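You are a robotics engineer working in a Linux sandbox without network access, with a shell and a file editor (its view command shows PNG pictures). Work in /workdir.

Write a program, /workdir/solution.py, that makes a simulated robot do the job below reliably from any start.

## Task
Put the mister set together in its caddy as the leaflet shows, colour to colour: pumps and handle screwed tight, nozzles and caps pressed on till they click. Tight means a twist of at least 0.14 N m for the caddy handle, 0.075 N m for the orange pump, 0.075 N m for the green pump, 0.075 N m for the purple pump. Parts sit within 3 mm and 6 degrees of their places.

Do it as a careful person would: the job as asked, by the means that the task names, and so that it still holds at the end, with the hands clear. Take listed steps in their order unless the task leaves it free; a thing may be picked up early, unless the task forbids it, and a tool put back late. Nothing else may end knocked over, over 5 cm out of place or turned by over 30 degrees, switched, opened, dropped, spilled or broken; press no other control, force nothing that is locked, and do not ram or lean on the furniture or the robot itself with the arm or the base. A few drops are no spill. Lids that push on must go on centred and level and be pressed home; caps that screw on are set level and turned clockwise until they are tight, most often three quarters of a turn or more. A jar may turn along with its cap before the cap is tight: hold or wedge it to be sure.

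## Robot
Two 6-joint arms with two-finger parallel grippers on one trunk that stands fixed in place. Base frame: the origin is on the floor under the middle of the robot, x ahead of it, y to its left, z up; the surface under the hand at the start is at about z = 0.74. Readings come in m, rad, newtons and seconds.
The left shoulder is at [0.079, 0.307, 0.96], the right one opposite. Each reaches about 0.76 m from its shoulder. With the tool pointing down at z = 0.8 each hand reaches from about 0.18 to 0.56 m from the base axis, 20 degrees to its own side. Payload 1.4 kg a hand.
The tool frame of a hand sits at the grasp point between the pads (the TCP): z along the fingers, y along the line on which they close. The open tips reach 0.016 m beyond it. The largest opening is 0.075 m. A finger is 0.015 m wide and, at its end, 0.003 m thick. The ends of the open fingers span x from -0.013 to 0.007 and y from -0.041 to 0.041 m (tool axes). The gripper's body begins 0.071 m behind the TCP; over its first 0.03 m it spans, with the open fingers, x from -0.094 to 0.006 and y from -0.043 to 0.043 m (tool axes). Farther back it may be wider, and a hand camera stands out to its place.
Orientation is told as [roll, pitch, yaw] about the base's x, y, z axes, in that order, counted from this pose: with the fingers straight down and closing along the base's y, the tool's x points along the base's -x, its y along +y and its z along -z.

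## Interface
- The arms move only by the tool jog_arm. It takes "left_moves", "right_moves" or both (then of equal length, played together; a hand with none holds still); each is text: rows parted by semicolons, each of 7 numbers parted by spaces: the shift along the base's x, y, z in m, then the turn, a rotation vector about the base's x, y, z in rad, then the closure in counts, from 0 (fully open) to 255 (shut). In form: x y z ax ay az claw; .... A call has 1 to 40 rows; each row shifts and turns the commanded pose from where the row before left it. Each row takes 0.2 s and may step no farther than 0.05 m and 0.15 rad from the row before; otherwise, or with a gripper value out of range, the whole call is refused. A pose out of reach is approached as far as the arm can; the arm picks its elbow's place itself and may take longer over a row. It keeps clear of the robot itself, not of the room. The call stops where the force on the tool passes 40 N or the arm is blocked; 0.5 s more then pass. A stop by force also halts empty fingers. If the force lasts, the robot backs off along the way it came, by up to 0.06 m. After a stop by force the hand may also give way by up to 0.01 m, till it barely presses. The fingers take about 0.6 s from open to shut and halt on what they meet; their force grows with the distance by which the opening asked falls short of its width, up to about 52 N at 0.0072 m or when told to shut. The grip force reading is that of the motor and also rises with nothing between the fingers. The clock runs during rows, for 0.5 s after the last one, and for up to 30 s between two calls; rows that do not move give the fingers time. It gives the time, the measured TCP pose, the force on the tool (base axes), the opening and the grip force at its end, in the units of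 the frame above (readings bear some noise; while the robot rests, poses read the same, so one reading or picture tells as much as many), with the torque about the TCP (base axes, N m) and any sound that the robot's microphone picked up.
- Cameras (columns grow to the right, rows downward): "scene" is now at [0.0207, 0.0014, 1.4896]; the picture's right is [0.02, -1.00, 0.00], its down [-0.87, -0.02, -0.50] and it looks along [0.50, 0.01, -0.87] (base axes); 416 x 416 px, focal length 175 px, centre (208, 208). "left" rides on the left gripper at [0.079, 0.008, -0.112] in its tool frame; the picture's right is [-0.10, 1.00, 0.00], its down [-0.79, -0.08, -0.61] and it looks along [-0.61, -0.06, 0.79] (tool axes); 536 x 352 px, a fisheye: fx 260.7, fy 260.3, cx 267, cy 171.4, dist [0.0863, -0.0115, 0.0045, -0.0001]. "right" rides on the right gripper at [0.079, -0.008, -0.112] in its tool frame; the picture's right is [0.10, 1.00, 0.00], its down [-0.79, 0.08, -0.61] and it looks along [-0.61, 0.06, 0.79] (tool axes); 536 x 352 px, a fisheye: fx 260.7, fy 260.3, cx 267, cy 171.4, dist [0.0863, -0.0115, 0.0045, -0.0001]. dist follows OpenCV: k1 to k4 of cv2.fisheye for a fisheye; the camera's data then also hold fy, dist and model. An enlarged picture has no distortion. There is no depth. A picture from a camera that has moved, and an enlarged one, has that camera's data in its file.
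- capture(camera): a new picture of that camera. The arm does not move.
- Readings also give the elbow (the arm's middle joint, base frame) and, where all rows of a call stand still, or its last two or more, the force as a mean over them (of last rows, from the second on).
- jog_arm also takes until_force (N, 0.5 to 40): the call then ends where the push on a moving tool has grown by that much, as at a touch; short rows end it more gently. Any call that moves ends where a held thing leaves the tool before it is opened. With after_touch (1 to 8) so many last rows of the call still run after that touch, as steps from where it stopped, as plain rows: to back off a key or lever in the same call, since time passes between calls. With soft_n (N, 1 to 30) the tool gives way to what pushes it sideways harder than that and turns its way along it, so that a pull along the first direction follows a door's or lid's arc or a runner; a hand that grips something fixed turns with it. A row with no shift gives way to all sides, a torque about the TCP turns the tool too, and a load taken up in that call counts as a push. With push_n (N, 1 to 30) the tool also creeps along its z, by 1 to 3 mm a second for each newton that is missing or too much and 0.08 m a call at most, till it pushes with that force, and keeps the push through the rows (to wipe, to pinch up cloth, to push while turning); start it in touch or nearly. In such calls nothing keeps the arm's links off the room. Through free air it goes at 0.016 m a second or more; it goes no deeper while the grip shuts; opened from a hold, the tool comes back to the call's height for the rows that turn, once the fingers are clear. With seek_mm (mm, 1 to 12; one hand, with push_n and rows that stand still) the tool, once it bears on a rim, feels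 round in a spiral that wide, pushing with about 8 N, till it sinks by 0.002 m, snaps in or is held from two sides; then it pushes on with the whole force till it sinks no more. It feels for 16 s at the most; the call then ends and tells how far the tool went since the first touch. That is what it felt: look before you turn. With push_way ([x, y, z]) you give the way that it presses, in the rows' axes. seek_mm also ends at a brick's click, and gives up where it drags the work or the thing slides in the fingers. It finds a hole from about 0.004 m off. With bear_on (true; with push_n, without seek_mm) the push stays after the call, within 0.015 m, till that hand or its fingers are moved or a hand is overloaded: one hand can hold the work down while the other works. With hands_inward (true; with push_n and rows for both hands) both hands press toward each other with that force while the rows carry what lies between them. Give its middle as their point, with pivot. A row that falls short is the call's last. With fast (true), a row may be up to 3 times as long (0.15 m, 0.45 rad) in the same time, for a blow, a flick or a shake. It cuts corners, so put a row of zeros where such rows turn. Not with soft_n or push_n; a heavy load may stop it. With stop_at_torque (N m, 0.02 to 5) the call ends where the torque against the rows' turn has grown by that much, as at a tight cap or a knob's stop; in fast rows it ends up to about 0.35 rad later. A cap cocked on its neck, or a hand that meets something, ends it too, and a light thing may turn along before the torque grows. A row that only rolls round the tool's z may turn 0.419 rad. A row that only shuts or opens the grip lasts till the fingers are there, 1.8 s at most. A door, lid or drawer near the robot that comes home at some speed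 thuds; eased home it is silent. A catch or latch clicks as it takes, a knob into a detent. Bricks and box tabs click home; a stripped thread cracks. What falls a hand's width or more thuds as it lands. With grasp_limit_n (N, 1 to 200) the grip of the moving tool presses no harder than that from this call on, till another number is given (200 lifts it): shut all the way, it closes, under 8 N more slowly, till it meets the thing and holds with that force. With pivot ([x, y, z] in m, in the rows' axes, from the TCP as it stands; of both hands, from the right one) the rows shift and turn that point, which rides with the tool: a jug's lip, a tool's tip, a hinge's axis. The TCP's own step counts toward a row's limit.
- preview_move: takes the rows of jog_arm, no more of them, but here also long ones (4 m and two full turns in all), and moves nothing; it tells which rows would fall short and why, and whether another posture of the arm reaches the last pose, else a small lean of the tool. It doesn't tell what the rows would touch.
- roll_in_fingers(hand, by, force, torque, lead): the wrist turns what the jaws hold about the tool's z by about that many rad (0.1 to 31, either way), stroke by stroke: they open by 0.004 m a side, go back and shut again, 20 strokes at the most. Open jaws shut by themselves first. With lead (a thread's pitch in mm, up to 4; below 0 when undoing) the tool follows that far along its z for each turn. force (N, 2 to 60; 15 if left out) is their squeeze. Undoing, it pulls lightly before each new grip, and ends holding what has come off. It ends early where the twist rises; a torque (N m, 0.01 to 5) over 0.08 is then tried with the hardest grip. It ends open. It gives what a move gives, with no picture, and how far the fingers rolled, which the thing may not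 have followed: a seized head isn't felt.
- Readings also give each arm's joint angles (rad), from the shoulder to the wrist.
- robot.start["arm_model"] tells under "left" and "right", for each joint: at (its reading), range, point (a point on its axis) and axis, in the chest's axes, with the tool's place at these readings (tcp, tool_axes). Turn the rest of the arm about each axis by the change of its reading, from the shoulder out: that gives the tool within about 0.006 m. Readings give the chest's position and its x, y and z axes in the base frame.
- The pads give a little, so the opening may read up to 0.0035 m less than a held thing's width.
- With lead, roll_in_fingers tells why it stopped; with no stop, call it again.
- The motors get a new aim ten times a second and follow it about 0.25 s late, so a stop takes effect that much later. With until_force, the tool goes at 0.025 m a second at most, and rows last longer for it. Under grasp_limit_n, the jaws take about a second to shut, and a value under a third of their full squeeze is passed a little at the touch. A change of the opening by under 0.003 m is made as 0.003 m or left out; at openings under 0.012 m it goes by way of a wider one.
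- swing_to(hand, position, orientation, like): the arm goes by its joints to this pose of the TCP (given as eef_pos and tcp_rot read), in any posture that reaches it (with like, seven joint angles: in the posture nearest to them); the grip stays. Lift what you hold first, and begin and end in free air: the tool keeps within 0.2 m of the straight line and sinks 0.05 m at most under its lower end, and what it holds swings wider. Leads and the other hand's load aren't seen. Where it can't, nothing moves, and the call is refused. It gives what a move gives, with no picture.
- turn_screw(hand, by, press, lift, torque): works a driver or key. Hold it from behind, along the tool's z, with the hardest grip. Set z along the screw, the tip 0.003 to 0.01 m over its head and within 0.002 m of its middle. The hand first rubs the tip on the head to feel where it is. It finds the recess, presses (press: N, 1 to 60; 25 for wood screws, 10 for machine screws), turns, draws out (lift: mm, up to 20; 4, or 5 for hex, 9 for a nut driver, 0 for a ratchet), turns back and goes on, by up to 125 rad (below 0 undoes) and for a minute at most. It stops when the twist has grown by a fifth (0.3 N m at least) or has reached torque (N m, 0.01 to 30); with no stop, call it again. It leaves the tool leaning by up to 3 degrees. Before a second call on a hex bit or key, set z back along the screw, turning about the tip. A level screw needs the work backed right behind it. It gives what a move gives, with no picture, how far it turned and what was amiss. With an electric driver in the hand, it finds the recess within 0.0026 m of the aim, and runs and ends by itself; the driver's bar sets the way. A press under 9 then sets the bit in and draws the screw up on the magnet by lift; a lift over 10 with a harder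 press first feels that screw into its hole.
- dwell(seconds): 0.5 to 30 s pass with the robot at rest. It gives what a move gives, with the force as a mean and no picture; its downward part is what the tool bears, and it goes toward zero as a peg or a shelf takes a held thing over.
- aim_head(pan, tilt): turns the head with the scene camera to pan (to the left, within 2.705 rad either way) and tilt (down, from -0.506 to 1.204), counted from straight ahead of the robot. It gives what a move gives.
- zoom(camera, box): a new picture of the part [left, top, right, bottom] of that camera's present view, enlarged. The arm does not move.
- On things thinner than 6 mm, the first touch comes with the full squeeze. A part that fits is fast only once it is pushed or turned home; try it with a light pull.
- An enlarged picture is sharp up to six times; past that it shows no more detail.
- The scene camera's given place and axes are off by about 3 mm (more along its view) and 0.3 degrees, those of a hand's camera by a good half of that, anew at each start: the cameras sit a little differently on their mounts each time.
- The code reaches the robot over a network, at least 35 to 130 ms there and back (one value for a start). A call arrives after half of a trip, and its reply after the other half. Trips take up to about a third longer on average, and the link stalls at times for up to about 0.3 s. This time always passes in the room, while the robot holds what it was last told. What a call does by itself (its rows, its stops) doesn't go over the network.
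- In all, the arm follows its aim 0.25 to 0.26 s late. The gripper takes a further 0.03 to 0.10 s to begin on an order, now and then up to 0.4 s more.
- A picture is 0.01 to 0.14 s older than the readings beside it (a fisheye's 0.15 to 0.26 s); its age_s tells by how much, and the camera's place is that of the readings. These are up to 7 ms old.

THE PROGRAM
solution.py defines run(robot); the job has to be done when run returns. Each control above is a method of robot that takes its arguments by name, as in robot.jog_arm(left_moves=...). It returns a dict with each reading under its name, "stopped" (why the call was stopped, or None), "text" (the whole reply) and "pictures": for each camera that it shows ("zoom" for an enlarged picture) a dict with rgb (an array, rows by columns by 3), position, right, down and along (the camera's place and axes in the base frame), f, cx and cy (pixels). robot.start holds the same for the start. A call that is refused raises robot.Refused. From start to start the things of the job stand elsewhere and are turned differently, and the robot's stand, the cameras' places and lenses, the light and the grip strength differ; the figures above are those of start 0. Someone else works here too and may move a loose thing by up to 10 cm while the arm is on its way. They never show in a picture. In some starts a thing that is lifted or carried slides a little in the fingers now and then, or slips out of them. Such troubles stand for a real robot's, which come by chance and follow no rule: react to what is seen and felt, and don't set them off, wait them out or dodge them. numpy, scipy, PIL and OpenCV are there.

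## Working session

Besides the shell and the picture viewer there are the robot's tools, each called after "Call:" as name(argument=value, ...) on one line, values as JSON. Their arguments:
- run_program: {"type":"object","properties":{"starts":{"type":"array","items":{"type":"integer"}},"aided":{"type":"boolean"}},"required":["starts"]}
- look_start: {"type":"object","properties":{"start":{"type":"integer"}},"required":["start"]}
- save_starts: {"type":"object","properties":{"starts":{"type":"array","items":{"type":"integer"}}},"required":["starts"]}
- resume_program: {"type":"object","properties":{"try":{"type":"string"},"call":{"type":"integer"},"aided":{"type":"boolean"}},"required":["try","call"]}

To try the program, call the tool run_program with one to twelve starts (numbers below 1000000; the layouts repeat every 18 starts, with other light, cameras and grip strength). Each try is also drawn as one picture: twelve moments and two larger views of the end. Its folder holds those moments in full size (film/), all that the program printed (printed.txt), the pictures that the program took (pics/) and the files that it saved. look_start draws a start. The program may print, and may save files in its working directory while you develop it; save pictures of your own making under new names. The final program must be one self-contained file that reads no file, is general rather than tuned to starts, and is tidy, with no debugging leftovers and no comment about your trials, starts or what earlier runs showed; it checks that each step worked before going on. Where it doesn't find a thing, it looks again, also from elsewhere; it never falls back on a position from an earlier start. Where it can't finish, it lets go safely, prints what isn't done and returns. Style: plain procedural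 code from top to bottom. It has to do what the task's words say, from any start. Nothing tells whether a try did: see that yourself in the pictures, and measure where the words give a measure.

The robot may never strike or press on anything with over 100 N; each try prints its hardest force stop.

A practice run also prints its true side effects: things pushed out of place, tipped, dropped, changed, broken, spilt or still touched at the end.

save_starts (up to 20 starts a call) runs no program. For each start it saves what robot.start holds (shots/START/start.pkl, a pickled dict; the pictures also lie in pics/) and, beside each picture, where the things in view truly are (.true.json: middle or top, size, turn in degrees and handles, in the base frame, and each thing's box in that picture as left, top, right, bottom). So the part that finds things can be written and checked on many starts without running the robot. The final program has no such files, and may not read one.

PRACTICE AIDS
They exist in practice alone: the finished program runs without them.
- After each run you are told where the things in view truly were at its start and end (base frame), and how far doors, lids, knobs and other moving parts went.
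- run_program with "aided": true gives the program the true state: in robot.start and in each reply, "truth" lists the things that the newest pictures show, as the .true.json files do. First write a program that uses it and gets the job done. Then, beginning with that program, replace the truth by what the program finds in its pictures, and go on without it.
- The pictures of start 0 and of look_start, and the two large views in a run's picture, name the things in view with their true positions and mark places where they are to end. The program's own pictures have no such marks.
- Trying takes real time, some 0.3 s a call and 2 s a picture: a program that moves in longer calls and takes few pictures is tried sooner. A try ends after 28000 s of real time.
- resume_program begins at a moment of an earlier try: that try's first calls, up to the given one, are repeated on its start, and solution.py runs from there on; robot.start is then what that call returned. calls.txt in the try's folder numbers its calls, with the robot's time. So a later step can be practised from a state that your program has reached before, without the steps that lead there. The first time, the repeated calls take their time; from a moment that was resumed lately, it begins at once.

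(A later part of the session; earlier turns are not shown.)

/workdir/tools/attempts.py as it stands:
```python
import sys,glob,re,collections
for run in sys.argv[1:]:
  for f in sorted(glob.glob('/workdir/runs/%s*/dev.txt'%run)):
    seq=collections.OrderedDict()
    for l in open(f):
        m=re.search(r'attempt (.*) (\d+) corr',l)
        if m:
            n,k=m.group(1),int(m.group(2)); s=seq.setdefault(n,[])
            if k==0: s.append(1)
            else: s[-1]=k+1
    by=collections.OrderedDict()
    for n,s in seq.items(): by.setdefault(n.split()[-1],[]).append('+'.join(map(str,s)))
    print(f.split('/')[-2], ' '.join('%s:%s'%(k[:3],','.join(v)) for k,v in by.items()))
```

```bash
cd /workdir && cp -r src src_bak_044 && cat src/p4_vision.py && cat src/p6_planning.py
```

```text
# ---------------------------------------------------------------- pictures and fitting shapes to them

SIGHT_STEPS = np.r_[np.arange(1.2, 30, 1.2), np.arange(30, 180, 3.0), np.arange(180, 400, 10.0)] * MM


def camera_pose(picture):
    pose = shift(picture['position'])
    pose[:3, :3] = Rotation.from_matrix(np.array([picture['right'], picture['down'], picture['along']]).T).as_matrix()
    return pose


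def camera_now(camera):
    if camera == 'scene':
        return world['scene fix'] @ camera_pose(world['lens']['scene'])
    return tool_now(camera) @ arms[camera]['mount'] @ nudge(arms[camera]['errors'][18:24])


def project(view, points):
    local = apply(view['to camera'], points)
    return local[..., :2] / np.maximum(local[..., 2:], 1e-3) * view['f'] + view['centre']


def rays(view, pixels):
    pixels = (np.asarray(pixels, float) - view['centre']) / view['f']
    return np.concatenate([pixels, np.ones_like(pixels[..., :1])], -1) @ view['to camera'][:3, :3]


def on_level(view, pixels, height):
    """Where the rays through pixels meet a level plane."""
    ray = rays(view, pixels)
    return view['eye'] + ray * ((height - view['eye'][2]) / np.minimum(ray[..., 2:], -1e-3))


def in_picture(view, pixels, border=3):
    return (pixels > border).all(-1) & (pixels < np.array(view['rgb'].shape[1::-1]) - 1 - border).all(-1)


def with_shades(view):
    """Add a smoothed picture, and its logarithmic hue and brightness, whose steps count alike in light and shade."""
    view['smooth'] = cv2.GaussianBlur(view['rgb'].astype(np.float32), (0, 0), 0.9)
    shades = np.log(view['smooth'] + 12)
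    grey = shades.mean(2, keepdims=True)
    view['shades'], view['blurred'] = np.dstack([2.5 * (shades - grey), grey]), {}
    return view


def look(camera, point, radius):
    """An enlarged picture of the ball of this radius round a point."""
    lens = world['lens'][camera]
    local = apply(inverse(camera_now(camera)), point)
    off_axis = angle_between(local, UP)
    if camera == 'scene':
        bend, half = np.tan(min(off_axis, 1.2)), radius / max(local[2], 0.1) * lens['f']
    else:
        bend = off_axis * (1 + sum(k * off_axis ** (2 * i + 2) for i, k in enumerate(lens['dist'])))
        half = np.arctan(radius / length(local)) * lens['f']
    size = np.array(lens['rgb'].shape[1::-1])
    half = np.clip(half, 30, size[1] / 2)
    middle = np.clip(unit(local[:2]) * bend * lens['f'] + [lens['cx'], lens['cy']], half, size - half)
    box = [int(v) for v in np.r_[middle - half, middle + half]]
    picture = world['robot'].zoom(camera=camera, box=box)['pictures']['zoom']
    pose = camera_now(camera)
    return with_shades({'camera': camera, 'rgb': picture['rgb'], 'f': picture['f'], 'eye': pose[:3, 3],
                        'centre': np.array([picture['cx'], picture['cy']]) - 0.5, 'to camera': inverse(pose)})


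def hidden(view, points, solids, margin):
    """Which points lie behind one of the solids or behind the camera's own fingers."""
    ways = unit(view['eye'] - points)
    out = np.zeros(len(points), bool)
    for solid in solids:
        near = ~out & (length(np.cross(middle_of(solid) - points, ways)) < solid['extent'] + margin)
        if near.any():
            out[near] = (distance_to(solid, points[near, None] + ways[near, None] * SIGHT_STEPS[:, None]) < margin).any(1)
    if view['camera'] != 'scene':
        to_tool = inverse(tool_now(view['camera']))
        out |= behind_fingers(apply(to_tool, view['eye']), apply(to_tool, points), arms[view['camera']]['width'])
    return out


def visible_lines(view, pieces, pose, others):
    """The lines that a rigid group of pieces (kind, pose in the group) shows at a pose, in the group's frame."""
    spacing = 6 * length(pose[:3, 3] - view['eye']) / view['f']
    points, tangents = [], []
    for kind, inner in pieces:
        local, tangent = outline(kind, apply(inverse(pose @ inner), view['eye']), spacing)
        points.append(apply(inner, local))
        tangents.append(tangent @ inner[:3, :3].T)
    points, tangents = np.vstack(points), np.vstack(tangents)
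    placed = apply(pose, points)
    keep = in_picture(view, project(view, placed))
    own = [new_thing(kind, pose @ inner) for kind, inner in pieces]
    keep[keep] = ~hidden(view, placed[keep], own, -0.15 * MM)
    keep[keep] = ~hidden(view, placed[keep], others, max(1.0 * MM, spacing / 3))
    return points[keep], tangents[keep]


def pixels_and_normals(view, pose, points, tangents):
    pixels = project(view, apply(pose, points))
    along = unit(project(view, apply(pose, points + 1e-4 * tangents)) - pixels)
    return pixels, np.c_[along[:, 1], -along[:, 0]]


def sample(image, pixels):
    pixels = pixels.astype(np.float32)
    return cv2.remap(image, pixels[..., 0], pixels[..., 1], cv2.INTER_LINEAR, borderMode=cv2.BORDER_REPLICATE)


def find_edges(view, pixels, normals, reach):
    """For each pixel, how far along its normal the clearest edge lies, and whether there is one."""
    offsets = np.arange(-reach - 1.5, reach + 1.6, 0.5)
    colours = sample(view['smooth'], pixels[:, None] + offsets[:, None] * normals[:, None])
    steps = (colours[:, 4:] - colours[:, :-4]) / (colours.mean(1, keepdims=True) + 12)
    grey = steps.mean(2, keepdims=True)
    change = np.hypot(2.5 * length(steps - grey), grey[..., 0])
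    before, middle, after, offsets = change[:, :-2], change[:, 1:-1], change[:, 2:], offsets[3:-3]
    peaks = middle * (middle >= before) * (middle >= after)
    pick = np.arange(len(pixels)), np.argmax(peaks * np.exp(-0.5 * (offsets / reach) ** 2), 1)
    bend = np.minimum(before[pick] - 2 * middle[pick] + after[pick], -1e-9)
    return offsets[pick[1]] + 0.25 * np.clip((before[pick] - after[pick]) / bend, -1, 1), peaks[pick] > 0.05


def best_slide(view, pixels, normals, reach):
    """The shift in the picture, within reach, that lays lines on the most edges."""
    step = max(1, round(reach / 12))
    if step not in view['blurred']:
        view['blurred'][step] = cv2.GaussianBlur(view['shades'], (0, 0), step)
    shades = view['blurred'][step]
    slides = np.array([s for s in itertools.product(np.arange(-reach, reach + step, step), repeat=2) if np.hypot(*s) <= reach])
    thin = max(1, len(pixels) // 80)
    spots, across = pixels[::thin] + slides[:, None], normals[::thin] * 1.5 * step
    change = length(sample(shades, spots + across) - sample(shades, spots - across))
    score = np.tanh(change / 0.3).mean(1) * (1 - 0.15 * (length(slides) / reach) ** 2)
    return slides[np.argmax(score)]


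def fit(view, pieces, pose, frame, spread, reach, others=(), blur=0.25 * MM):
    """Fit a group of pieces to a picture's edges, starting within reach of a pose.

    The group may shift along and turn about the axes of frame, by about spread. It may also seem larger or smaller
    than it is, by about blur. Gives the pose, the share of its lines that lie on edges, and the covariance of the six
    changes.
    """
    spread = np.asarray(spread, float)
    to_frame = inverse(frame) @ pose
    points, tangents = visible_lines(view, pieces, pose, others)
    if len(points) < 15:
        return pose, 0.0, np.diag(spread ** 2)
    scale = view['f'] / length(pose[:3, 3] - view['eye'])
    slide = best_slide(view, *pixels_and_normals(view, pose, points, tangents), max(3.0, reach * scale))
    change = np.zeros(7)
    for search in (None, 12, 9, 7, 5, 4, 3, 2.5, 2.5):
        now = frame @ nudge(change[:6] * spread) @ to_frame
        if search in (12, 7, 3):
            points, tangents = visible_lines(view, pieces, now, others)
            if len(points) < 15:
                return pose, 0.0, np.diag(spread ** 2)
        pixels, normals = pixels_and_normals(view, now, points, tangents)
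        swell = ((pixels - pixels.mean(0)) * normals).sum(1)
        swell *= blur * scale * (pieces[0][0] in SHAPES) / (np.sqrt(np.mean(swell ** 2)) + 1)
        pixels = pixels + change[6] * swell[:, None] * normals
        found, good = (normals @ slide, np.ones(len(points), bool)) if search is None else find_edges(view, pixels, normals, search)
        edges = pixels + found[:, None] * normals
        for _ in range(3):
            trials = [frame @ nudge((change[:6] + 1e-3 * e) * spread) @ to_frame for e in np.vstack([np.zeros(6), np.eye(6)])]
            gaps = np.array([((project(view, apply(trial, points)) - edges) * normals).sum(1) + change[6] * swell for trial in trials])
            slope = np.c_[(gaps[1:] - gaps[0]).T / 1e-3, swell * (abs(change[6]) < 2.5)]
            weight = good / (1 + (gaps[0] / (0.35 * (search or 100))) ** 2) * min(1.0, 60 / len(points))
            information = slope.T @ (slope * weight[:, None]) + np.eye(7)
            change = change - np.linalg.solve(information, slope.T @ (weight * gaps[0]) + change * ([1] * 6 + [abs(change[6]) < 2.5]))
            change[6] = np.clip(change[6], -2.5, 2.5)
    share = float(np.mean(good & (np.abs(gaps[0]) < 1.5)))
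    return frame @ nudge(change[:6] * spread) @ to_frame, share, inverse(information)[:6, :6] * np.outer(spread, spread)


def fit_widely(view, pieces, pose, frame, spread, reach, others=(), starts=14):
    """Fit from starts that are scattered about a pose, till one fit is plainly right."""
    best = fit(view, pieces, pose, frame, spread, reach, others)
    for six in np.random.default_rng(0).uniform(-1.2, 1.2, (starts - 1, 6)) * spread:
        if best[1] > 0.87:
            break
        other = fit(view, pieces, frame @ nudge(six) @ inverse(frame) @ pose, frame, spread, reach, others)
        best = other if other[1] > best[1] + 0.06 else best
    return best


# ---------------------------------------------------------------- keeping clear of things

# The robot's plate, its arms' bases and its camera pole, as rounded boxes: low corner, high corner, rounding.
ROBOT_BODY = [((-0.2, -0.43, 0.79), (0.16, 0.43, 0.851), 0.01), ((0, 0, 0), (0, 0, 1.5), 0.04),
              ((0.06, 0.3, 0.8), (0.074, 0.3, 0.96), 0.056), ((0.06, -0.3, 0.8), (0.074, -0.3, 0.96), 0.056)]


def hand_balls(width):
    """The gripper and its camera as balls (x, y, z, radius) in the tool's frame."""
    balls = []
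    for height in np.array([-14.5, -10, -5, 1, 8, 16, 25, 35, 46, 57]) * MM:
        back, front, thick = (np.interp(height, FINGER[:, 0], FINGER[:, i]) for i in (1, 2, 3))
        for x in np.linspace(back + thick / 2, front - thick / 2, int((front - back) / max(thick, 5 * MM)) + 2):
            balls += [(x, side * (width + thick) / 2, -height, thick / 2) for side in (-1, 1)]
    balls += [(x, y, -0.079, 0.015) for x in np.linspace(-0.082, -0.006, 5) for y in np.linspace(-0.032, 0.032, 4)]
    balls += [(-0.045, 0, -height, 0.032) for height in (0.11, 0.135, 0.16, 0.185)]
    balls += [(x, 0.1 * x * side, -0.124, 0.007) for x in np.linspace(0, 0.065, 6) for side in (-1, 1)]
    balls += [(0.085, side * 0.008, -0.122, 0.017) for side in (-1, 1)]
    balls = np.array(balls)
    balls[:, 3] += 0.03 * (FINGER_TIP - balls[:, 2])
    return balls


def load_balls(kind, hold):
    """A held part as small balls in the tool's frame."""
    profile = SHAPES[kind]['profile']
    marks = np.vstack([np.linspace(a, b, int(length(b - a) / 0.008) + 2) for a, b in zip(profile, profile[1:])])
    points = np.vstack([ring(UP * z, r, 1.0)[0][::1 if r > 0.005 else 3] for z, r in marks])
    return np.c_[apply(hold, points), np.zeros(len(points))]


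def clearance(hand, q, balls, skip=(), floor=0.0, reach_out=0.06):
    """For each set of motor angles, the least gap from the arm and the balls to the things and to a floor at the table.

    Gaps wider than reach_out do not matter.
    """
    arm = arms[hand]
    q = np.atleast_2d(q)
    tools, (_, joints, axes) = tool_at(hand, q), chain(arm, q)
    outward = unit(joints[:, 4] - joints[:, 5] - ((joints[:, 4] - joints[:, 5]) * axes[:, 5]).sum(1)[:, None] * axes[:, 5])
    links = [joints[:, 4] + 0.028 * outward] + [joints[:, 3] + s * (joints[:, 2] - joints[:, 3]) for s in (0, 0.2, 0.4)]
    centres = np.concatenate([balls[:, :3] @ tools[:, :3, :3].transpose(0, 2, 1) + tools[:, None, :3, 3], np.stack(links, 1)], 1)
    radii = np.broadcast_to(np.r_[balls[:, 3], np.full(len(links), 0.042)], centres.shape[:2])
    gaps = np.minimum(centres[..., 2] - radii - world['table'] - floor, reach_out)
    for low, high, radius in ROBOT_BODY:
        near = centres[..., 0] - radii < high[0] + radius + 0.02
        outside = length(np.maximum(np.maximum(low - centres[near], centres[near] - high), 0)) - radius - radii[near]
        gaps[near] = np.minimum(gaps[near], 3 * outside)
    span = (length(centres - tools[:, None, :3, 3]) + radii).max(1)
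    for name, thing in things.items():
        if name not in skip and name != arm['load']:
            reach = thing['extent'] + reach_out
            near = np.zeros(gaps.shape, bool)
            some = length(tools[:, :3, 3] - middle_of(thing)) < span + reach
            near[some] = length(centres[some] - middle_of(thing)) - radii[some] < reach
            gaps[near] = np.minimum(gaps[near], distance_to(thing, centres[near]) - radii[near])
    return gaps.min(1)


def balls_now(hand):
    arm = arms[hand]
    balls = hand_balls(arm['width'])
    return np.vstack([balls, load_balls(things[arm['load']]['kind'], arm['hold'])]) if arm['load'] else balls


def raised(hand, q):
    """Motor angles above some others, with how much higher they are: straight up, or with the shoulder drawn back."""
    limits, heights = arms[hand]['range'], np.array([0.05, 0.1])
    straight, room = motor_angles(hand, np.array([shift(UP * height) @ tool_at(hand, q) for height in heights]))
    options = [(height, above) for height, above, spare in zip(heights, straight, room) if spare > 0.03 and np.abs(above - q).max() < 0.7]
    low, high = np.minimum(limits[:, 0] + 0.05, q), np.maximum(limits[:, 1] - 0.05, q)
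    return options + [(0.4 * angle, np.clip(q + angle * np.array([0, -1, 0, 1, 0, 0]), low, high))
                      for angle in (0, 0.08, 0.18, 0.3, 0.45, 0.65)]


def travel(hand, goal, margin=0.025, pace=1.0, anyway=False):
    """Go to motor angles by the lowest of some arched ways that stays high and keeps a margin from everything."""
    start, balls = arms[hand]['q'], balls_now(hand)
    ends = clearance(hand, [start, goal], balls)
    cruise = world['table'] + (0.095 if 'handle' in things else 0.16)
    best = (-np.inf, -np.inf, None)
    for first, last in sorted(itertools.product(raised(hand, start), raised(hand, goal)), key=lambda pair: pair[0][0] + pair[1][0]):
        corners = [start, first[1], last[1], goal]
        path = np.vstack([np.linspace(a, b, int(np.abs(b - a).max() / 0.05) + 2) for a, b in zip(corners, corners[1:])])
        tools = tool_at(hand, path)
        gone, to_go = (length(tools[:, :3, 3] - tools[end, :3, 3]) for end in (0, -1))
        lowest = (tools[:, 2, :3] @ balls[:, :3].T).min(1) + tools[:, 2, 3]
        height = (lowest - np.minimum(cruise, np.minimum(lowest[0] + 0.4 * gone, lowest[-1] + 0.4 * to_go))).min()
        spare = (clearance(hand, path, balls) - np.minimum(margin, np.minimum(ends[0] + 0.15 * gone, ends[1] + 0.15 * to_go))).min()
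        best = max(best, (min(spare, -0.002), min(height, -0.008), corners[1:]), key=lambda way: way[:2])
        if best[:2] == (-0.002, -0.008):
            break
    if best[0] < -0.6 * margin and not anyway:
        raise Trouble('no clear way for the %s arm' % hand)
    return follow(hand, best[2], pace)


def park(hand):
    """Fold an arm out to its side, clear of the other arm and of the scene camera's view."""
    aside = heading(world['facing'][:, 0]) * (1 if hand == 'left' else -1)
    parked = np.array([-1.4 - max(aside, 0), 0.0, 1.6, 1.42, np.pi / 2, 0.0])
    if np.abs(parked - arms[hand]['q']).max() > 0.1:
        travel(hand, parked, 0.04, anyway=True)


def take_turn(hand):
    park(HANDS[1 - HANDS.index(hand)])


def viewpoint(hand, point, yaw, tilt, distance, lean=0.0):
    """The tool pose whose camera sees a point at a distance, just clear of the fingertips."""
    pose = turn(level(yaw) * lean) @ tool_pose([0, 0, 0], yaw, tilt)
    camera = pose @ arms[hand]['mount']
    return shift(point - apply(camera, unit(np.array([0, -0.33, 1])) * distance)) @ pose


def azimuth_from(hand, point):
    return heading(point - arms[hand]['point'][0])


def viewpoints(hand, point, distances, margin):
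    """Motor angles from which a hand's camera sees a point, and where the camera then is."""
    poses = np.array([viewpoint(hand, point, azimuth_from(hand, point) + yaw, tilt, distance, lean) for yaw, tilt, distance, lean in
                      itertools.product(np.linspace(-1.5, 1.5, 7), (-0.25, 0, 0.25, 0.5), distances, (-0.4, 0, 0.4))])
    options, room = motor_angles(hand, poses)
    usable = (room > 0.1) & (clearance(hand, options, hand_balls(FULL_OPENING)) > margin)
    return options[usable], (poses[usable] @ arms[hand]['mount'])[:, :3, 3]


def look_from(hand, q, point, radius):
    take_turn(hand)
    open_to(hand, FULL_OPENING)
    travel(hand, q, 0.04)
    rest(hand)
    return look(hand, point, radius)


def sight_caddy(hand, count):
    """Look at the caddy from postures that differ as much as they can, and calibrate on what is seen."""
    top = apply(things['caddy']['pose'], UP * CADDY_TOP)
    options, eyes = viewpoints(hand, top, (0.24, 0.3), 0.045)
    taken, reach, good = [np.zeros(6)], 0.035, 0
    while good < count and len(taken) <= min(len(options), good + 4):
        novelty = length((options[:, None] - np.array(taken)) * [1, 1, 1, 1, 1.5, 0.5]).min(1)
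        taken.append(options[np.argmax(novelty * unit(eyes - top)[:, 2] ** (100 * reach))])
        view = look_from(hand, taken[-1], top, 0.11 + reach)
        pose, share, covariance = fit_caddy(view, reach)
        if share > 0.7:
            note_sighting(hand, view, pose, covariance)
            calibrate()
            good, reach = good + 1, max(reach * 0.6, 0.008)
    if good < min(count - 2, len(options)):
        raise Trouble('the %s camera does not find the caddy' % hand)
```

```bash
cd /workdir && cat src/p7_survey.py
```

```text
# ---------------------------------------------------------------- finding things in a picture

AREA = np.array([[0.17, -0.52], [0.88, 0.52]])  # ahead and to the left, as the head faces at the start
TILE = 76
# For each colour, against the table's white: the range of hue, the least chroma and the most brightness.
TINTS = {'orange': (0.35, 0.95, 0.25, 1), 'green': (2.15, 2.95, 0.16, 1), 'purple': (-1.4, -0.65, 0.16, 1),
         'wood': (0.95, 1.5, 0.2, 1), 'brown': (0.1, 0.95, 0.1, -0.5), 'steel': (-4, 4, 0, -0.3)}
# The parts in the order in which they are put in, with their kinds and colours.
PARTS = {'funnel': ('funnel', 'steel'),
         **{'%s %s' % (colour, kind): (kind, colour) for kind in ('bottle', 'pump', 'nozzle', 'cap') for colour in COLOURS},
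         'handle': ('handle', 'brown')}
STEPS = ('funnel', 'bottle', 'pump', 'nozzle', 'cap', 'handle')


def overview():
    """One sharp picture of the work area, pieced together from enlarged pictures of the scene camera."""
    lens, pose = world['lens']['scene'], camera_now('scene')
    whole = {'to camera': inverse(pose), 'f': lens['f'], 'centre': np.array([lens['cx'], lens['cy']])}
    corners = list(itertools.product(*AREA.T, (world['table'], world['table'] + 0.06)))
    corners = project(whole, apply(world['facing'], corners))
    size = np.array(lens['rgb'].shape[1::-1])
    counts = np.minimum(np.ceil(np.ptp(corners, axis=0) / TILE), size // TILE).astype(int)
    first = np.clip((corners.min(0) + corners.max(0) - counts * TILE) / 2, 0, size - counts * TILE).astype(int)
    tiles = [[world['robot'].zoom(camera='scene', box=[int(v) for v in (left, top, left + TILE, top + TILE)])['pictures']['zoom']
              for left in first[0] + TILE * np.arange(counts[0])] for top in first[1] + TILE * np.arange(counts[1])]
    corner = tiles[0][0]
    return with_shades({'camera': 'scene', 'rgb': np.vstack([np.hstack([tile['rgb'] for tile in row]) for row in tiles]),
                        'f': corner['f'], 'centre': np.array([corner['cx'], corner['cy']]) - 0.5,
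                        'eye': pose[:3, 3], 'to camera': inverse(pose)})


def tint(view, colour):
    """Which pixels have a colour. The brightest quarter of the picture is taken for the white of the table."""
    if 'tints' not in view:
        some = view['smooth'][::4, ::4].reshape(-1, 3)
        white = np.median(some[some.sum(1) >= np.percentile(some.sum(1), 75)], axis=0)
        shades = np.log((view['smooth'] + 4) / (white + 4))
        warm, yellow = shades[..., 0] - shades[..., 1], shades[..., 1] - shades[..., 2]
        hue, chroma, bright = np.arctan2(yellow, warm), np.hypot(warm, yellow), shades.mean(2)
        view['tints'] = {name: ((hue > low) & (hue < high) & (chroma > least) & (bright < most)).astype(np.float32)
                         for name, (low, high, least, most) in TINTS.items()}
        view['tints']['steel'] *= chroma < 0.25
        view['tints']['orange'] += view['tints']['wood'] * (view['smooth'][..., 0] > 245)  # glare turns orange yellow
    return view['tints'][colour]


def in_area(points):
    local = apply(inverse(world['facing']), points)[..., :2]
    return ((local > AREA[0]) & (local < AREA[1])).all(-1)


def table_grid(spacing):
    ahead, left = np.meshgrid(*(np.arange(low, high, spacing) for low, high in AREA.T))
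    return apply(world['facing'], np.c_[ahead.ravel(), left.ravel(), np.full(ahead.size, world['table'])])


def colour_marks(kind):
    """Points on a block with the colour that they have (weight 1) or lack (weight -1)."""
    if kind == 'caddy':
        marks = [(colour, ring([*place, RING_TOP], 22 * MM, 0.012)[0], 1) for colour, place in SOCKETS.items()]
        return marks + [('wood', np.vstack([ring([*FUNNEL_HOLE, CADDY_TOP], r, 1)[0] for r in (0.014, 0.028)]), 1)]
    if kind == 'rack':
        along = np.linspace(-0.105, 0.105, 8)
        return [('wood', np.array([(x, y, z) for y in along for x, z in ((-0.034, 0.008), (-0.016, 0.07), (0.016, 0.07))]), 1),
                ('wood', np.array([(x, y, z) for y in along for x, z in ((-0.052, 0), (0.036, 0.07))]), -1)]
    pictures = [(0, y, z) for y in (-0.112, -0.136, -0.16) for z in (0.022, 0.05, 0.078)] + [(0, y, 0.032) for y in (-0.02, 0, 0.02)]
    paper = [(0, y, z) for y in (-0.19, -0.08, -0.05, 0.06) for z in (0.02, 0.05, 0.08)]
    return [('wood', np.array(pictures), 1), ('wood', np.array(paper), -1)]


def find_block(view, kind, spots, yaws):
    """The pose near one of the spots and yaws at which a block best shows in a picture, and how well it shows."""
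    others = [thing for thing in others_than(kind) if thing['state'] == 'loose']
    for thing in others:
        spots = spots[distance_to(thing, spots + UP * 0.005) > 0.03]
    lean = turn([0, LEAFLET_LEAN if kind == 'leaflet' else 0, 0])
    scores = np.zeros((len(yaws), len(spots)))
    for colour, points, weight in colour_marks(kind):
        blurred = cv2.GaussianBlur(tint(view, colour), (0, 0), 2.5)
        for k, yaw in enumerate(yaws):
            scores[k] += weight * sample(blurred, project(view, spots[:, None] + apply(turn(UP * yaw) @ lean, points))).mean(1)
    best = (0.0, None)
    for _ in range(8):
        k, j = np.unravel_index(np.argmax(scores), scores.shape)
        scores[np.ix_(np.cos(yaws - yaws[k]) > 0.99, length(spots - spots[j]) < 0.02)] = -1
        frame = shift(spots[j]) @ turn(UP * yaws[k])
        solids = others_than(kind) if kind != 'caddy' else others + carried_by_caddy(frame)
        pose, share, _ = fit(view, [(kind, np.eye(4))], frame @ lean, frame, [0.01, 0.01, 0, 0, 0, 0.1], 0.01, solids)
        if share > best[0]:
            best = (share, pose)
    return best


def carried_by_caddy(pose):
    """The parts that have been set, as they would stand with the caddy at a pose."""
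    return [dict(thing, pose=pose @ inverse(things['caddy']['pose']) @ thing['pose'])
            for thing in things.values() if thing['state'] != 'loose']


def at_rest(kind, point, yaw, tilt):
    """The pose of a part that rests on a level top, with the middle of its coloured stretch over a point of that top."""
    z, r = SHAPES[kind]['profile'].T
    pose = turn(UP * yaw) @ turn([0, tilt, 0])
    over = apply(pose, UP * SHAPES[kind]['coloured'].mean()) * [1, 1, 0]
    return shift(point - over + UP * (r * np.sin(tilt) - z * np.cos(tilt)).max()) @ pose


def fit_resting(view, name, pose, reach, doubt):
    """Fit a resting part to a picture, within reach of a pose that is off by about doubt.

    Gives how well its lines and its colour show, and its pose.
    """
    kind, colour = PARTS[name]
    frame = shift(coloured_axis(kind, pose)[0]) @ turn(UP * heading(pose[:, 2]))
    spread = [doubt, doubt] + ([1.3 * MM, 0, 0.03, 30 * doubt] if is_lying(pose) else [1 * MM, 0.003, 0.003, 0])
    pose, share, _ = fit(view, [(kind, np.eye(4))], pose, frame, spread, reach, others_than(name))
    axis, radius = coloured_axis(kind, pose, 7), SHAPES[kind]['radius']
    coloured = 0.0
    for part in (0.6, 0.9):
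        inner = (axis[1:-1, None] + ring(0, part * radius, 1)[0] @ pose[:3, :3].T).reshape(-1, 3)
        inner = inner[in_picture(view, project(view, inner)) & ~hidden(view, inner, others_than(name), MM)]
        if len(inner) >= 10:
            tinted = sample(tint(view, colour), project(view, inner)[None]).mean()
            coloured = max(coloured, min(1.0, tinted / 0.6) * min(1.0, 0.7 + len(inner) / 150))
    across = unit(np.cross(pose[:3, 2], view['eye'] - frame[:3, 3])) * (radius + 4 * MM)
    spills = sample(tint(view, colour), project(view, axis + np.array([across, -across])[:, None])).mean() * (kind != 'funnel')
    return share * coloured * (1 - 0.5 * spills), pose


def footholds(view, points):
    """Where parts rest that would be at these points on the table: there, on the rack's plate, or on the caddy."""
    feet = np.c_[points[:, :2], np.full(len(points), world['table'])]
    slopes = (view['eye'] - points) / (view['eye'] - points)[:, 2:]
    for kind, height in (('rack', RACK_PLATE), ('caddy', CADDY_TOP))[:1 + world['upset']]:
        if kind in things:
            on_it = distance_to(things[kind], feet + slopes * height - UP * height / 2) < 0
            feet[on_it] += slopes[on_it] * height
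    return feet


def blobs(view, name, height):
    """The footholds of the clearest unexplained patches of a part's colour and size, taken to be at a height over them."""
    kind, colour = PARTS[name]
    middle = on_level(view, np.array(view['rgb'].shape[1::-1]) / 2, world['table'] + height)
    size = SHAPES[kind]['radius'] * view['f'] / apply(view['to camera'], middle)[2]
    mask = cv2.resize(tint(view, colour), None, fx=0.5, fy=0.5, interpolation=cv2.INTER_AREA)
    strength = cv2.GaussianBlur(mask, (0, 0), 0.3 * size) - cv2.GaussianBlur(mask, (0, 0), 0.8 * size)
    window = np.ones((int(size / 2) * 2 + 1,) * 2, np.uint8)
    rows, columns = np.nonzero((strength >= cv2.dilate(strength, window)) & (strength > 0.12))
    feet = footholds(view, on_level(view, 2 * np.c_[columns, rows][np.argsort(-strength[rows, columns])] + 0.5, world['table'] + height))
    feet = feet[in_area(feet)]
    return feet[~hidden(view, feet + UP * height, others_than(name), 0.0)][:5 + 3 * world['upset']]


def guesses(view, name):
    """Poses from which to fit a part: as it usually rests and, once something has gone wrong, as it may have fallen."""
    kind = PARTS[name][0]
    poses = []
    if kind == 'funnel' and 'rack' in things:
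        poses = [things['rack']['pose'] @ shift([0, y, FUNNEL_IN_RACK]) for y in RACK_HOLES]
    for tilt in SHAPES[kind]['tilts'][:None if world['upset'] else 1 - bool(poses)]:
        for foot in blobs(view, name, coloured_axis(kind, at_rest(kind, np.zeros(3), 0, tilt))[0, 2]):
            poses += [at_rest(kind, foot, yaw, tilt) for yaw in (np.arange(0, 6.28, 0.35) if np.sin(tilt) > 0.5 else [0])]
    return poses


def find_part(view, name, poses):
    """Of some rough poses, the one from which a part best fits a picture without standing in something else."""
    kind = PARTS[name][0]
    reach, best = 0.8 * SHAPES[kind]['radius'], (0.0, None)
    for _ in range(2):
        for pose in poses:
            score, pose = fit_resting(view, name, pose, reach, reach)
            if score > best[0] and all(distance_to(other, coloured_axis(kind, pose, 3)).min() > 2 * MM for other in others_than(name)):
                best = (score, pose)
        if best[0] < 0.35 or not is_lying(best[1]):
            break
        poses = [about(coloured_axis(kind, best[1])[0], turn(UP * yaw)) @ best[1] @ shift(UP * along * reach)
                 for yaw in (-0.1, 0, 0.1) for along in (-0.7, 0, 0.7)]
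    return best


def refit_resting(view, name):
    """Fit a part on the map to a picture, or find it nearby; forget it if it does not show though it should.

    Tells whether the part is in the picture's sight.
    """
    thing = things[name]
    if hidden(view, coloured_axis(thing['kind'], thing['pose'], 5), others_than(name), 2 * MM).mean() > 0.7:
        return False
    score, pose = fit_resting(view, name, thing['pose'], 6 * MM, 2.5 * MM)
    if score < 0.7 or length(coloured_axis(thing['kind'], pose - thing['pose'])[0]) > 5 * MM:
        score, pose = max((score - 0.05, pose), find_part(view, name, [pose] + guesses(view, name)), key=lambda found: found[0])
    if score < 0.45:
        del things[name]
        raise Trouble('the %s is not where it was' % name)
    thing['pose'] = pose
    return True


def find_parts(view, names):
    """Add those of the named parts that a picture shows, the clearest first."""
    tried = {}
    for needed in (0.82, 0.7, 0.6) if view['camera'] != 'scene' else (0.82, 0.72):
        for name in sorted(names, key=lambda name: -SHAPES[PARTS[name][0]]['radius']):
            if name not in things:
                if name not in tried or tried[name][0] != len(things):
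                    tried[name] = (len(things), *find_part(view, name, guesses(view, name)))
                _, score, pose = tried[name]
                if score > needed:
                    things[name] = new_thing(PARTS[name][0], pose, PARTS[name][1])
                    say('  found', name, '%.2f' % score, pose[:3, 3] * 1000, pose[:3, 2])


def find_clutter(view):
    """Take patches of colour that nothing known explains for low boxes."""
    mask = cv2.morphologyEx(sum(tint(view, colour) for colour in COLOURS), cv2.MORPH_OPEN, np.ones((5, 5), np.uint8))
    count, labels, stats, _ = cv2.connectedComponentsWithStats((mask[::3, ::3] > 0).astype(np.uint8))
    for label in range(1, count):
        if 30 < stats[label, cv2.CC_STAT_AREA] < 1000:
            points = on_level(view, 3 * np.argwhere(labels == label)[:, ::-1], world['table'] + 0.012)
            points = points[~hidden(view, points, things.values(), 3 * MM)]
            if len(points) > 30:
                middle, size, angle = cv2.minAreaRect(points[:, :2].astype(np.float32))
                boxes = np.array([[(0, 0, 0.01), (size[0] / 2, size[1] / 2, 0.01)]])
                things['clutter %d' % label] = new_thing('clutter', standing_at([*middle, np.radians(angle)], world['table']), None, boxes)


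def find_blocks(view):
    """Find the caddy, the rack and the leaflet, unless they still are where they were."""
    facing = heading(world['facing'][:, 0])
    spots = table_grid(0.008)
    spots = spots[in_picture(view, project(view, spots))]
    wooden = sample(cv2.GaussianBlur(tint(view, 'wood'), (0, 0), 12), project(view, spots + UP * 0.02)[None])[0] > 0.15
    for kind, where, yaws, needed in (('caddy', spots[wooden], np.arange(0, 6.28, 0.14), 0.65),
                                      ('rack', spots[wooden], facing + np.arange(-1.57, 1.57, 0.07), 0.5),
                                      ('leaflet', spots, facing + np.arange(-0.7, 0.7, 0.07), 0.45)):
        share = 0.0
        if kind in things:
            pose = things[kind]['pose']
            pose, share, _ = fit(view, [(kind, np.eye(4))], pose, shift(pose[:3, 3]), [0.01, 0.01, 0, 0, 0, 0.1], 0.01, others_than(kind))
        if share < needed + 0.1 and len(where):
            share, pose = max((share, pose if share else None), find_block(view, kind, where, yaws), key=lambda found: found[0])
        say('  block', kind, '%.2f' % share)
        if share > needed and kind == 'caddy' and kind in things:
            set_caddy(pose)
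        elif share > needed:
            things[kind] = new_thing(kind, pose)
    if 'caddy' not in things:
        raise Trouble('the caddy is not to be seen')


def drop_the_gone(view):
    """Forget loose parts that a picture should show but does not, and follow those that have shifted."""
    for name in [name for name in PARTS if name in things and things[name]['state'] == 'loose']:
        thing = things[name]
        axis = coloured_axis(thing['kind'], thing['pose'], 5)
        if in_picture(view, project(view, axis)).all() and not hidden(view, axis, others_than(name), 3 * MM).any():
            score, pose = fit_resting(view, name, thing['pose'], 8 * MM, 8 * MM)
            if score < 0.55 and not thing.get('out of sight'):
                del things[name]
            elif score > 0.8 and length(pose[:3, 3] - thing['pose'][:3, 3]) > 8 * MM:
                thing['pose'] = pose


# ---------------------------------------------------------------- surveying the table

def missing():
    return [name for name in PARTS if name not in things]


def field():
    """The outline of the stretch on which the things of the job stand, and which therefore is table."""
    feet = [middle_of(thing)[None, :2] for name, thing in things.items() if name in PARTS and thing['state'] != 'held']
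    feet += [apply(things[kind]['pose'], CORNERS * BLOCKS[kind][0, 1])[:, :2] for kind in ('caddy', 'rack') if kind in things]
    world['feet'] = cv2.convexHull(np.vstack([world.get('feet', feet[0]), *feet]).astype(np.float32))[:, 0]
    return world['feet']


def outside_field(points):
    outline_points = field()
    return np.array([-cv2.pointPolygonTest(outline_points, (float(x), float(y)), True) for x, y, _ in points])


def look_onto(points, weights, radius):
    """A picture from the hand's camera that can best see some points."""
    middle = np.average(points, 0, weights)
    best = (0.0, None, None)
    for hand in HANDS:
        for q, eye in zip(*viewpoints(hand, middle, (0.22, 0.3, 0.38), 0.03)):
            clear = ~hidden({'camera': 'scene', 'eye': eye}, points, [t for t in things.values() if t['boxes'] is not None
                                                                      or distance_to(t, middle) > 0.005], 2 * MM)
            score = (weights @ clear) * (1 + unit(eye - middle)[2]) / np.sqrt(length(eye - middle)) / (1 + 0.05 * q[5] ** 2)
            if score > best[0]:
                best = (score, hand, q)
    return look_from(best[1], best[2], middle, radius) if best[0] else None


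def behind_arms(view, points):
    """Which points the robot's arms hide from the scene camera."""
    joints = [np.vstack([arm['point'][0], chain(arm, arm['q'])[1]]) for arm in arms.values()]
    links = np.vstack([np.linspace(own[:-1], own[1:], 8).reshape(-1, 3) for own in joints])
    return (length(np.cross(links - view['eye'], unit(points - view['eye'])[:, None])) < 0.06).any(1)


def unexplained(view, colour):
    """Points on the table at which a picture shows a colour that no known thing accounts for."""
    pixels = 4 * np.argwhere(cv2.erode(tint(view, colour), np.ones((3, 3), np.uint8))[::4, ::4] > 0)[:, ::-1]
    points = on_level(view, pixels, world['table'] + 0.012)
    points = points[in_area(points)]
    return points[~hidden(view, points, [t for t in things.values() if t['colour'] == colour or t['kind'] in ('caddy', 'leaflet')], 4 * MM)]


def hiding_places(view, name):
    """Points at which a part that a picture does not show may be, and how likely each is."""
    kind, colour = PARTS[name]
    points = table_grid(0.012)
    points[:, 2] = coloured_axis(kind, at_rest(kind, points[0], 0, SHAPES[kind]['tilts'][0]))[0, 2]
    points = points[hidden(view, points, others_than('leaflet'), -1 * MM) | behind_arms(view, points)
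                    | ~in_picture(view, project(view, points))]
    points = points[np.min([distance_to(thing, points) for thing in things.values()], axis=0) > 3 * MM]
    weights = np.exp(-np.maximum(outside_field(points), 0) / 0.08)
    traces = unexplained(view, colour)
    traces = traces[outside_field(traces) < 0.03]
    traces = traces[::len(traces) // 200 + 1]
    return np.vstack([points, traces]), np.r_[weights, np.full(len(traces), min(5.0, 60 / (len(traces) + 1)))]


def hunt(name, points, weights, count):
    """Look for a part with the hands' cameras, at the likeliest points first."""
    for _ in range(count):
        if name in things or not len(points):
            return
        near = length(points[:, None] - points[weights > 0.2 * weights.max()]) < 0.07
        near = near[:, np.argmax(weights @ near)]
        view = look_onto(points[near], weights[near], 0.13)
        if view:
            sought = missing()
            find_parts(view, sought)
            for found in set(sought) & set(things):
                things[found].update({'out of sight': True, 'seen closely': True})
            weights = weights * np.where(in_picture(view, project(view, points), 20) & ~hidden(view, points, things.values(), MM), 0.02, 1)
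        weights[near] *= 0.4


def look_closely(name):
    """Tell from close by which way a lying part points."""
    thing = things[name]
    middle = coloured_axis(thing['kind'], thing['pose'])[0]
    points = np.vstack([middle, ring(middle, 0.02, 1)[0]])
    view = look_onto(points, np.r_[6.0, np.ones(len(points) - 1)], 0.09)
    del things[name]
    if view:
        find_parts(view, [name] + missing())
    if name not in things:
        raise Trouble('the %s is not where it seemed to be' % name)
    things[name].update({'out of sight': thing.get('out of sight'), 'seen closely': True})


def survey(names, count):
    """Bring the map of the table up to date, and look from elsewhere for those of the named parts that do not show."""
    for hand in HANDS:
        park(hand)
    view = overview()
    for name in [name for name in things if name.startswith('clutter')]:
        del things[name]
    find_blocks(view)
    drop_the_gone(view)
    find_parts(view, missing())
    for name, places in [(name, hiding_places(view, name)) for name in names if name not in things]:
        hunt(name, *places, count)
    find_clutter(view)


def scene_caddy(near):
    """The caddy's pose as the scene camera sees it near a pose."""
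    pose, share, _ = fit(look('scene', near[:3, 3], 0.15), [('caddy', np.eye(4))], near, near, [0.02, 0.02, 0, 0, 0, 0.1], 0.02,
                         others_than('caddy'))
    if share < 0.6:
        raise Trouble('the caddy has moved')
    return pose


def get_ready():
    """Map the table, calibrate both arms on the caddy, and bring the scene camera into line with them."""
    world.update({'sightings': [], 'scene fix': np.eye(4), 'table': 0.74})
    world.pop('feet', None)
    things.clear()
    for arm in arms.values():
        arm['errors'] = USUAL_ERRORS.copy()
    survey([], 0)
    seen = scene_caddy(things['caddy']['pose'])
    for hand in HANDS:
        sight_caddy(hand, 8)
    park(HANDS[-1])
    if length(six_of(inverse(seen) @ scene_caddy(seen)) * [1, 1, 1, 0, 0, 0.1]) > 1.5 * MM:
        raise Trouble('the caddy has moved')
    world['scene fix'] = things['caddy']['pose'] @ inverse(seen)
    for thing in others_than('caddy'):
        thing['pose'] = world['scene fix'] @ thing['pose']
    survey(PARTS, 3)
```

```bash
cd /workdir && cat tools/lib.py src/devhook.py && cat tools/log.sh && python3 tools/attempts.py runs/044_start* | cut -c1-220
```

```text
"""offline access to the program's functions:  from lib import *"""
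import glob, pickle, sys, json
exec(compile(''.join(open(f).read() for f in sorted(glob.glob('/workdir/src/p[0-9]*.py'))), 'prog', 'exec'))
np.set_printoptions(linewidth=200, suppress=True, precision=2)
def load_view(path):
    d = pickle.load(open(path if path.startswith('/') else '/workdir/runs/' + path, 'rb'))
    arms.clear(); arms.update(d['arms']); things.clear(); things.update(d['things']); world['table'] = d['table']; world.update(d.get('world', {}))
    return with_shades(d['view'])
def say(*a): VERB and print(*a)
VERB=[]
def load_cp(path):
    d = pickle.load(open('/workdir/runs/' + path, 'rb'))
    for store, key in ((world, 'world'), (arms, 'arms'), (things, 'things')): store.clear(); store.update(d[key])
    return d
def top_view(title='', S=700, extra=()):
    im = np.full((int(.75*S), int(1.0*S), 3), 255, np.uint8)
    px = lambda p: np.c_[(.5 - p[:, 1]) * S, (.9 - p[:, 0]) * S].astype(np.int32)
    col = dict(orange=(0,120,255), green=(0,160,0), purple=(160,0,140), steel=(120,120,120), brown=(20,50,90))
    for n, t in things.items():
        if t['boxes'] is not None:
            for m, h in t['boxes']: cv2.polylines(im, [cv2.convexHull(px(apply(t['pose'], m + CORNERS * h)))], True, (0, 0, 255) if 'clutter' in n else (60, 120, 160), 1)
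        else:
            pr = SHAPES[t['kind']]['profile']
            for (z0, r0), (z1, r1) in zip(pr, pr[1:]):
                cv2.fillConvexPoly(im, cv2.convexHull(px(apply(t['pose'], np.vstack([ring(UP*z0, r0, 1)[0], ring(UP*z1, r1, 1)[0]])))), col[t['colour']])
    for h in HANDS:
        c = px(arms[h]['point'][:1])[0]
        for r in (.46, .6, .7): cv2.circle(im, tuple(int(v) for v in c), int(r * S), (200, 200, 200), 1)
    cv2.putText(im, title, (5, 18), 0, .6, (0, 0, 0), 1)
    return im
_load_cp0 = load_cp
def _upgrade():
    for arm in arms.values():
        upper, fore = np.diff(arm['square'][1][1:4], axis=0)
        arm['straight'] = SQUARE[2] - angle_between(upper * [1, 0, 1], fore * [1, 0, 1])
def load_cp(path):
    d = _load_cp0(path); _upgrade(); return d
_load_view0 = load_view
def load_view(path):
    v = _load_view0(path); _upgrade(); return v

# ================= dev hooks (never in the final file)
import pickle as _pickle, time as _time, os as _os, traceback as _tb
np.set_printoptions(linewidth=200, suppress=True, precision=2)
_DEV = dict(calls=0, views=0, fits=0, log=open('dev.txt', 'w', buffering=1), reuse=None)
def say(*a):
    print('[%d %.0fs]' % (_DEV['calls'], world.get('reading', {}).get('t', 0)), *a, file=_DEV['log'])
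class _Counting:
    def __init__(s, robot): s.r = robot; s.start = robot.start; s.Refused = robot.Refused
    def __getattr__(s, name):
        def call(**k):
            _DEV['calls'] += 1
            r = getattr(s.r, name)(**k)
            extra = [l for l in r.get('text', '').split('\n') if l and not l.startswith(('left_', 'right_', 'chest', 'head', 't:', 'taken', 'truth', 'stops so far')) and 'joints allow' not in l and 'times; it has' not in l]
            if extra: say('  ROBOT', name, extra)
            if 'truth' in r: _DEV.setdefault('truth', {}).update({t['name']: t for t in r['truth']})
            return r
        return call
_look0, _fit0, _overview0, _find_part0, _find_block0 = look, fit, overview, find_part, find_block
def _keep(view):
    _DEV['views'] += 1; view['n'] = _DEV['views']
    _os.makedirs('v', exist_ok=True)
    _pickle.dump(dict(view={k: v for k, v in view.items() if k not in ('shades', 'smooth', 'blurred', 'tints', 'draw')}, arms=arms, things=things, table=world['table'], truth=_DEV.get('truth', {}),
                      world={k: v for k, v in world.items() if k not in ('robot', 'lens', 'reading', 'sightings', 'ways', 'trouble')}), open('v/%03d.pkl' % view['n'], 'wb'))
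    cv2.imwrite('v/%03d.jpg' % view['n'], view['rgb'][..., ::-1])
    return view
def look(camera, point, radius): return _keep(_look0(camera, point, radius))
def overview(): return _keep(_overview0())
def _draw(view, pieces, pose, share, others):
    im = view.setdefault('draw', np.clip(view['rgb'][..., ::-1] * 1.15, 0, 255).astype(np.uint8))
    P, T = visible_lines(view, pieces, pose, others)
    if len(P):
        for u in project(view, apply(pose, P)): cv2.circle(im, (int(round(u[0])), int(round(u[1]))), 1, (0, 255, 255) if share > .6 else (0, 0, 255), -1)
    cv2.imwrite('v/%03d.jpg' % view['n'], im)
    return len(P)
def fit(view, pieces, pose, frame, spread, reach, others=(), *more):
    out = _fit0(view, pieces, pose, frame, spread, reach, others, *more)
    if not _DEV.get('quiet'):
        n = _draw(view, pieces, out[0], out[1], others)
        d = six_of(inverse(frame) @ out[0] @ inverse(pose) @ frame)
        say('  fit v%d' % view['n'], view['camera'][0], '+'.join(p[0] for p in pieces), '%.2f n%d' % (out[1], n), (d[:3] * 1000).round(1), np.degrees(d[3:]).round(1))
    return out
def find_part(view, name, poses):
    _DEV['quiet'] = True; out = _find_part0(view, name, poses); _DEV['quiet'] = False
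    if out[0] > .55: _draw(view, [(PARTS[name][0], np.eye(4))], out[1], out[0], others_than(name))
    if out[0] > .3: say('   try v%d' % view['n'], name, '%.2f' % out[0])
    return out
def find_block(view, kind, spots, yaws):
    _DEV['quiet'] = True; out = _find_block0(view, kind, spots, yaws); _DEV['quiet'] = False
    return out
def checkpoint(name):
    _pickle.dump(dict(world={k: v for k, v in world.items() if k not in ('robot', 'trouble')}, arms=arms, things=things, calls=_DEV['calls'], views=_DEV['views'], truth=_DEV.get('truth', {})), open('cp_%s.pkl' % name, 'wb'))
    say('CHECKPOINT', name, 'call', _DEV['calls'])
def restore(robot, path):
    d = _pickle.load(open('/workdir/runs/' + path, 'rb'))
    for store, key in ((world, 'world'), (arms, 'arms'), (things, 'things')): store.clear(); store.update(d[key])
    world['robot'] = robot; _DEV['calls'] = d['calls']; _DEV['views'] = d['views']; _DEV['truth'] = d['truth']
def run(robot):
    t0 = _time.process_time()
    try:
        experiment(_Counting(robot))
    except Exception:
        say(_tb.format_exc()); print(_tb.format_exc()[-600:])
    say('END cpu %.0f' % (_time.process_time() - t0))
    checkpoint('end')
#!/bin/bash
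# short log of a run: log.sh RUN [from call] [to call]
awk -F'[][ ]' -v a=${2:-0} -v b=${3:-99999} '/^\[/{c=$2} c>=a && c<=b' /workdir/runs/$1/dev.txt | grep -v "${SKIP:-fit v\|try v\|plunge to\|CHECKPOINT\|  block \|  found \|   press }" | cut -c1-${W:-200}
```

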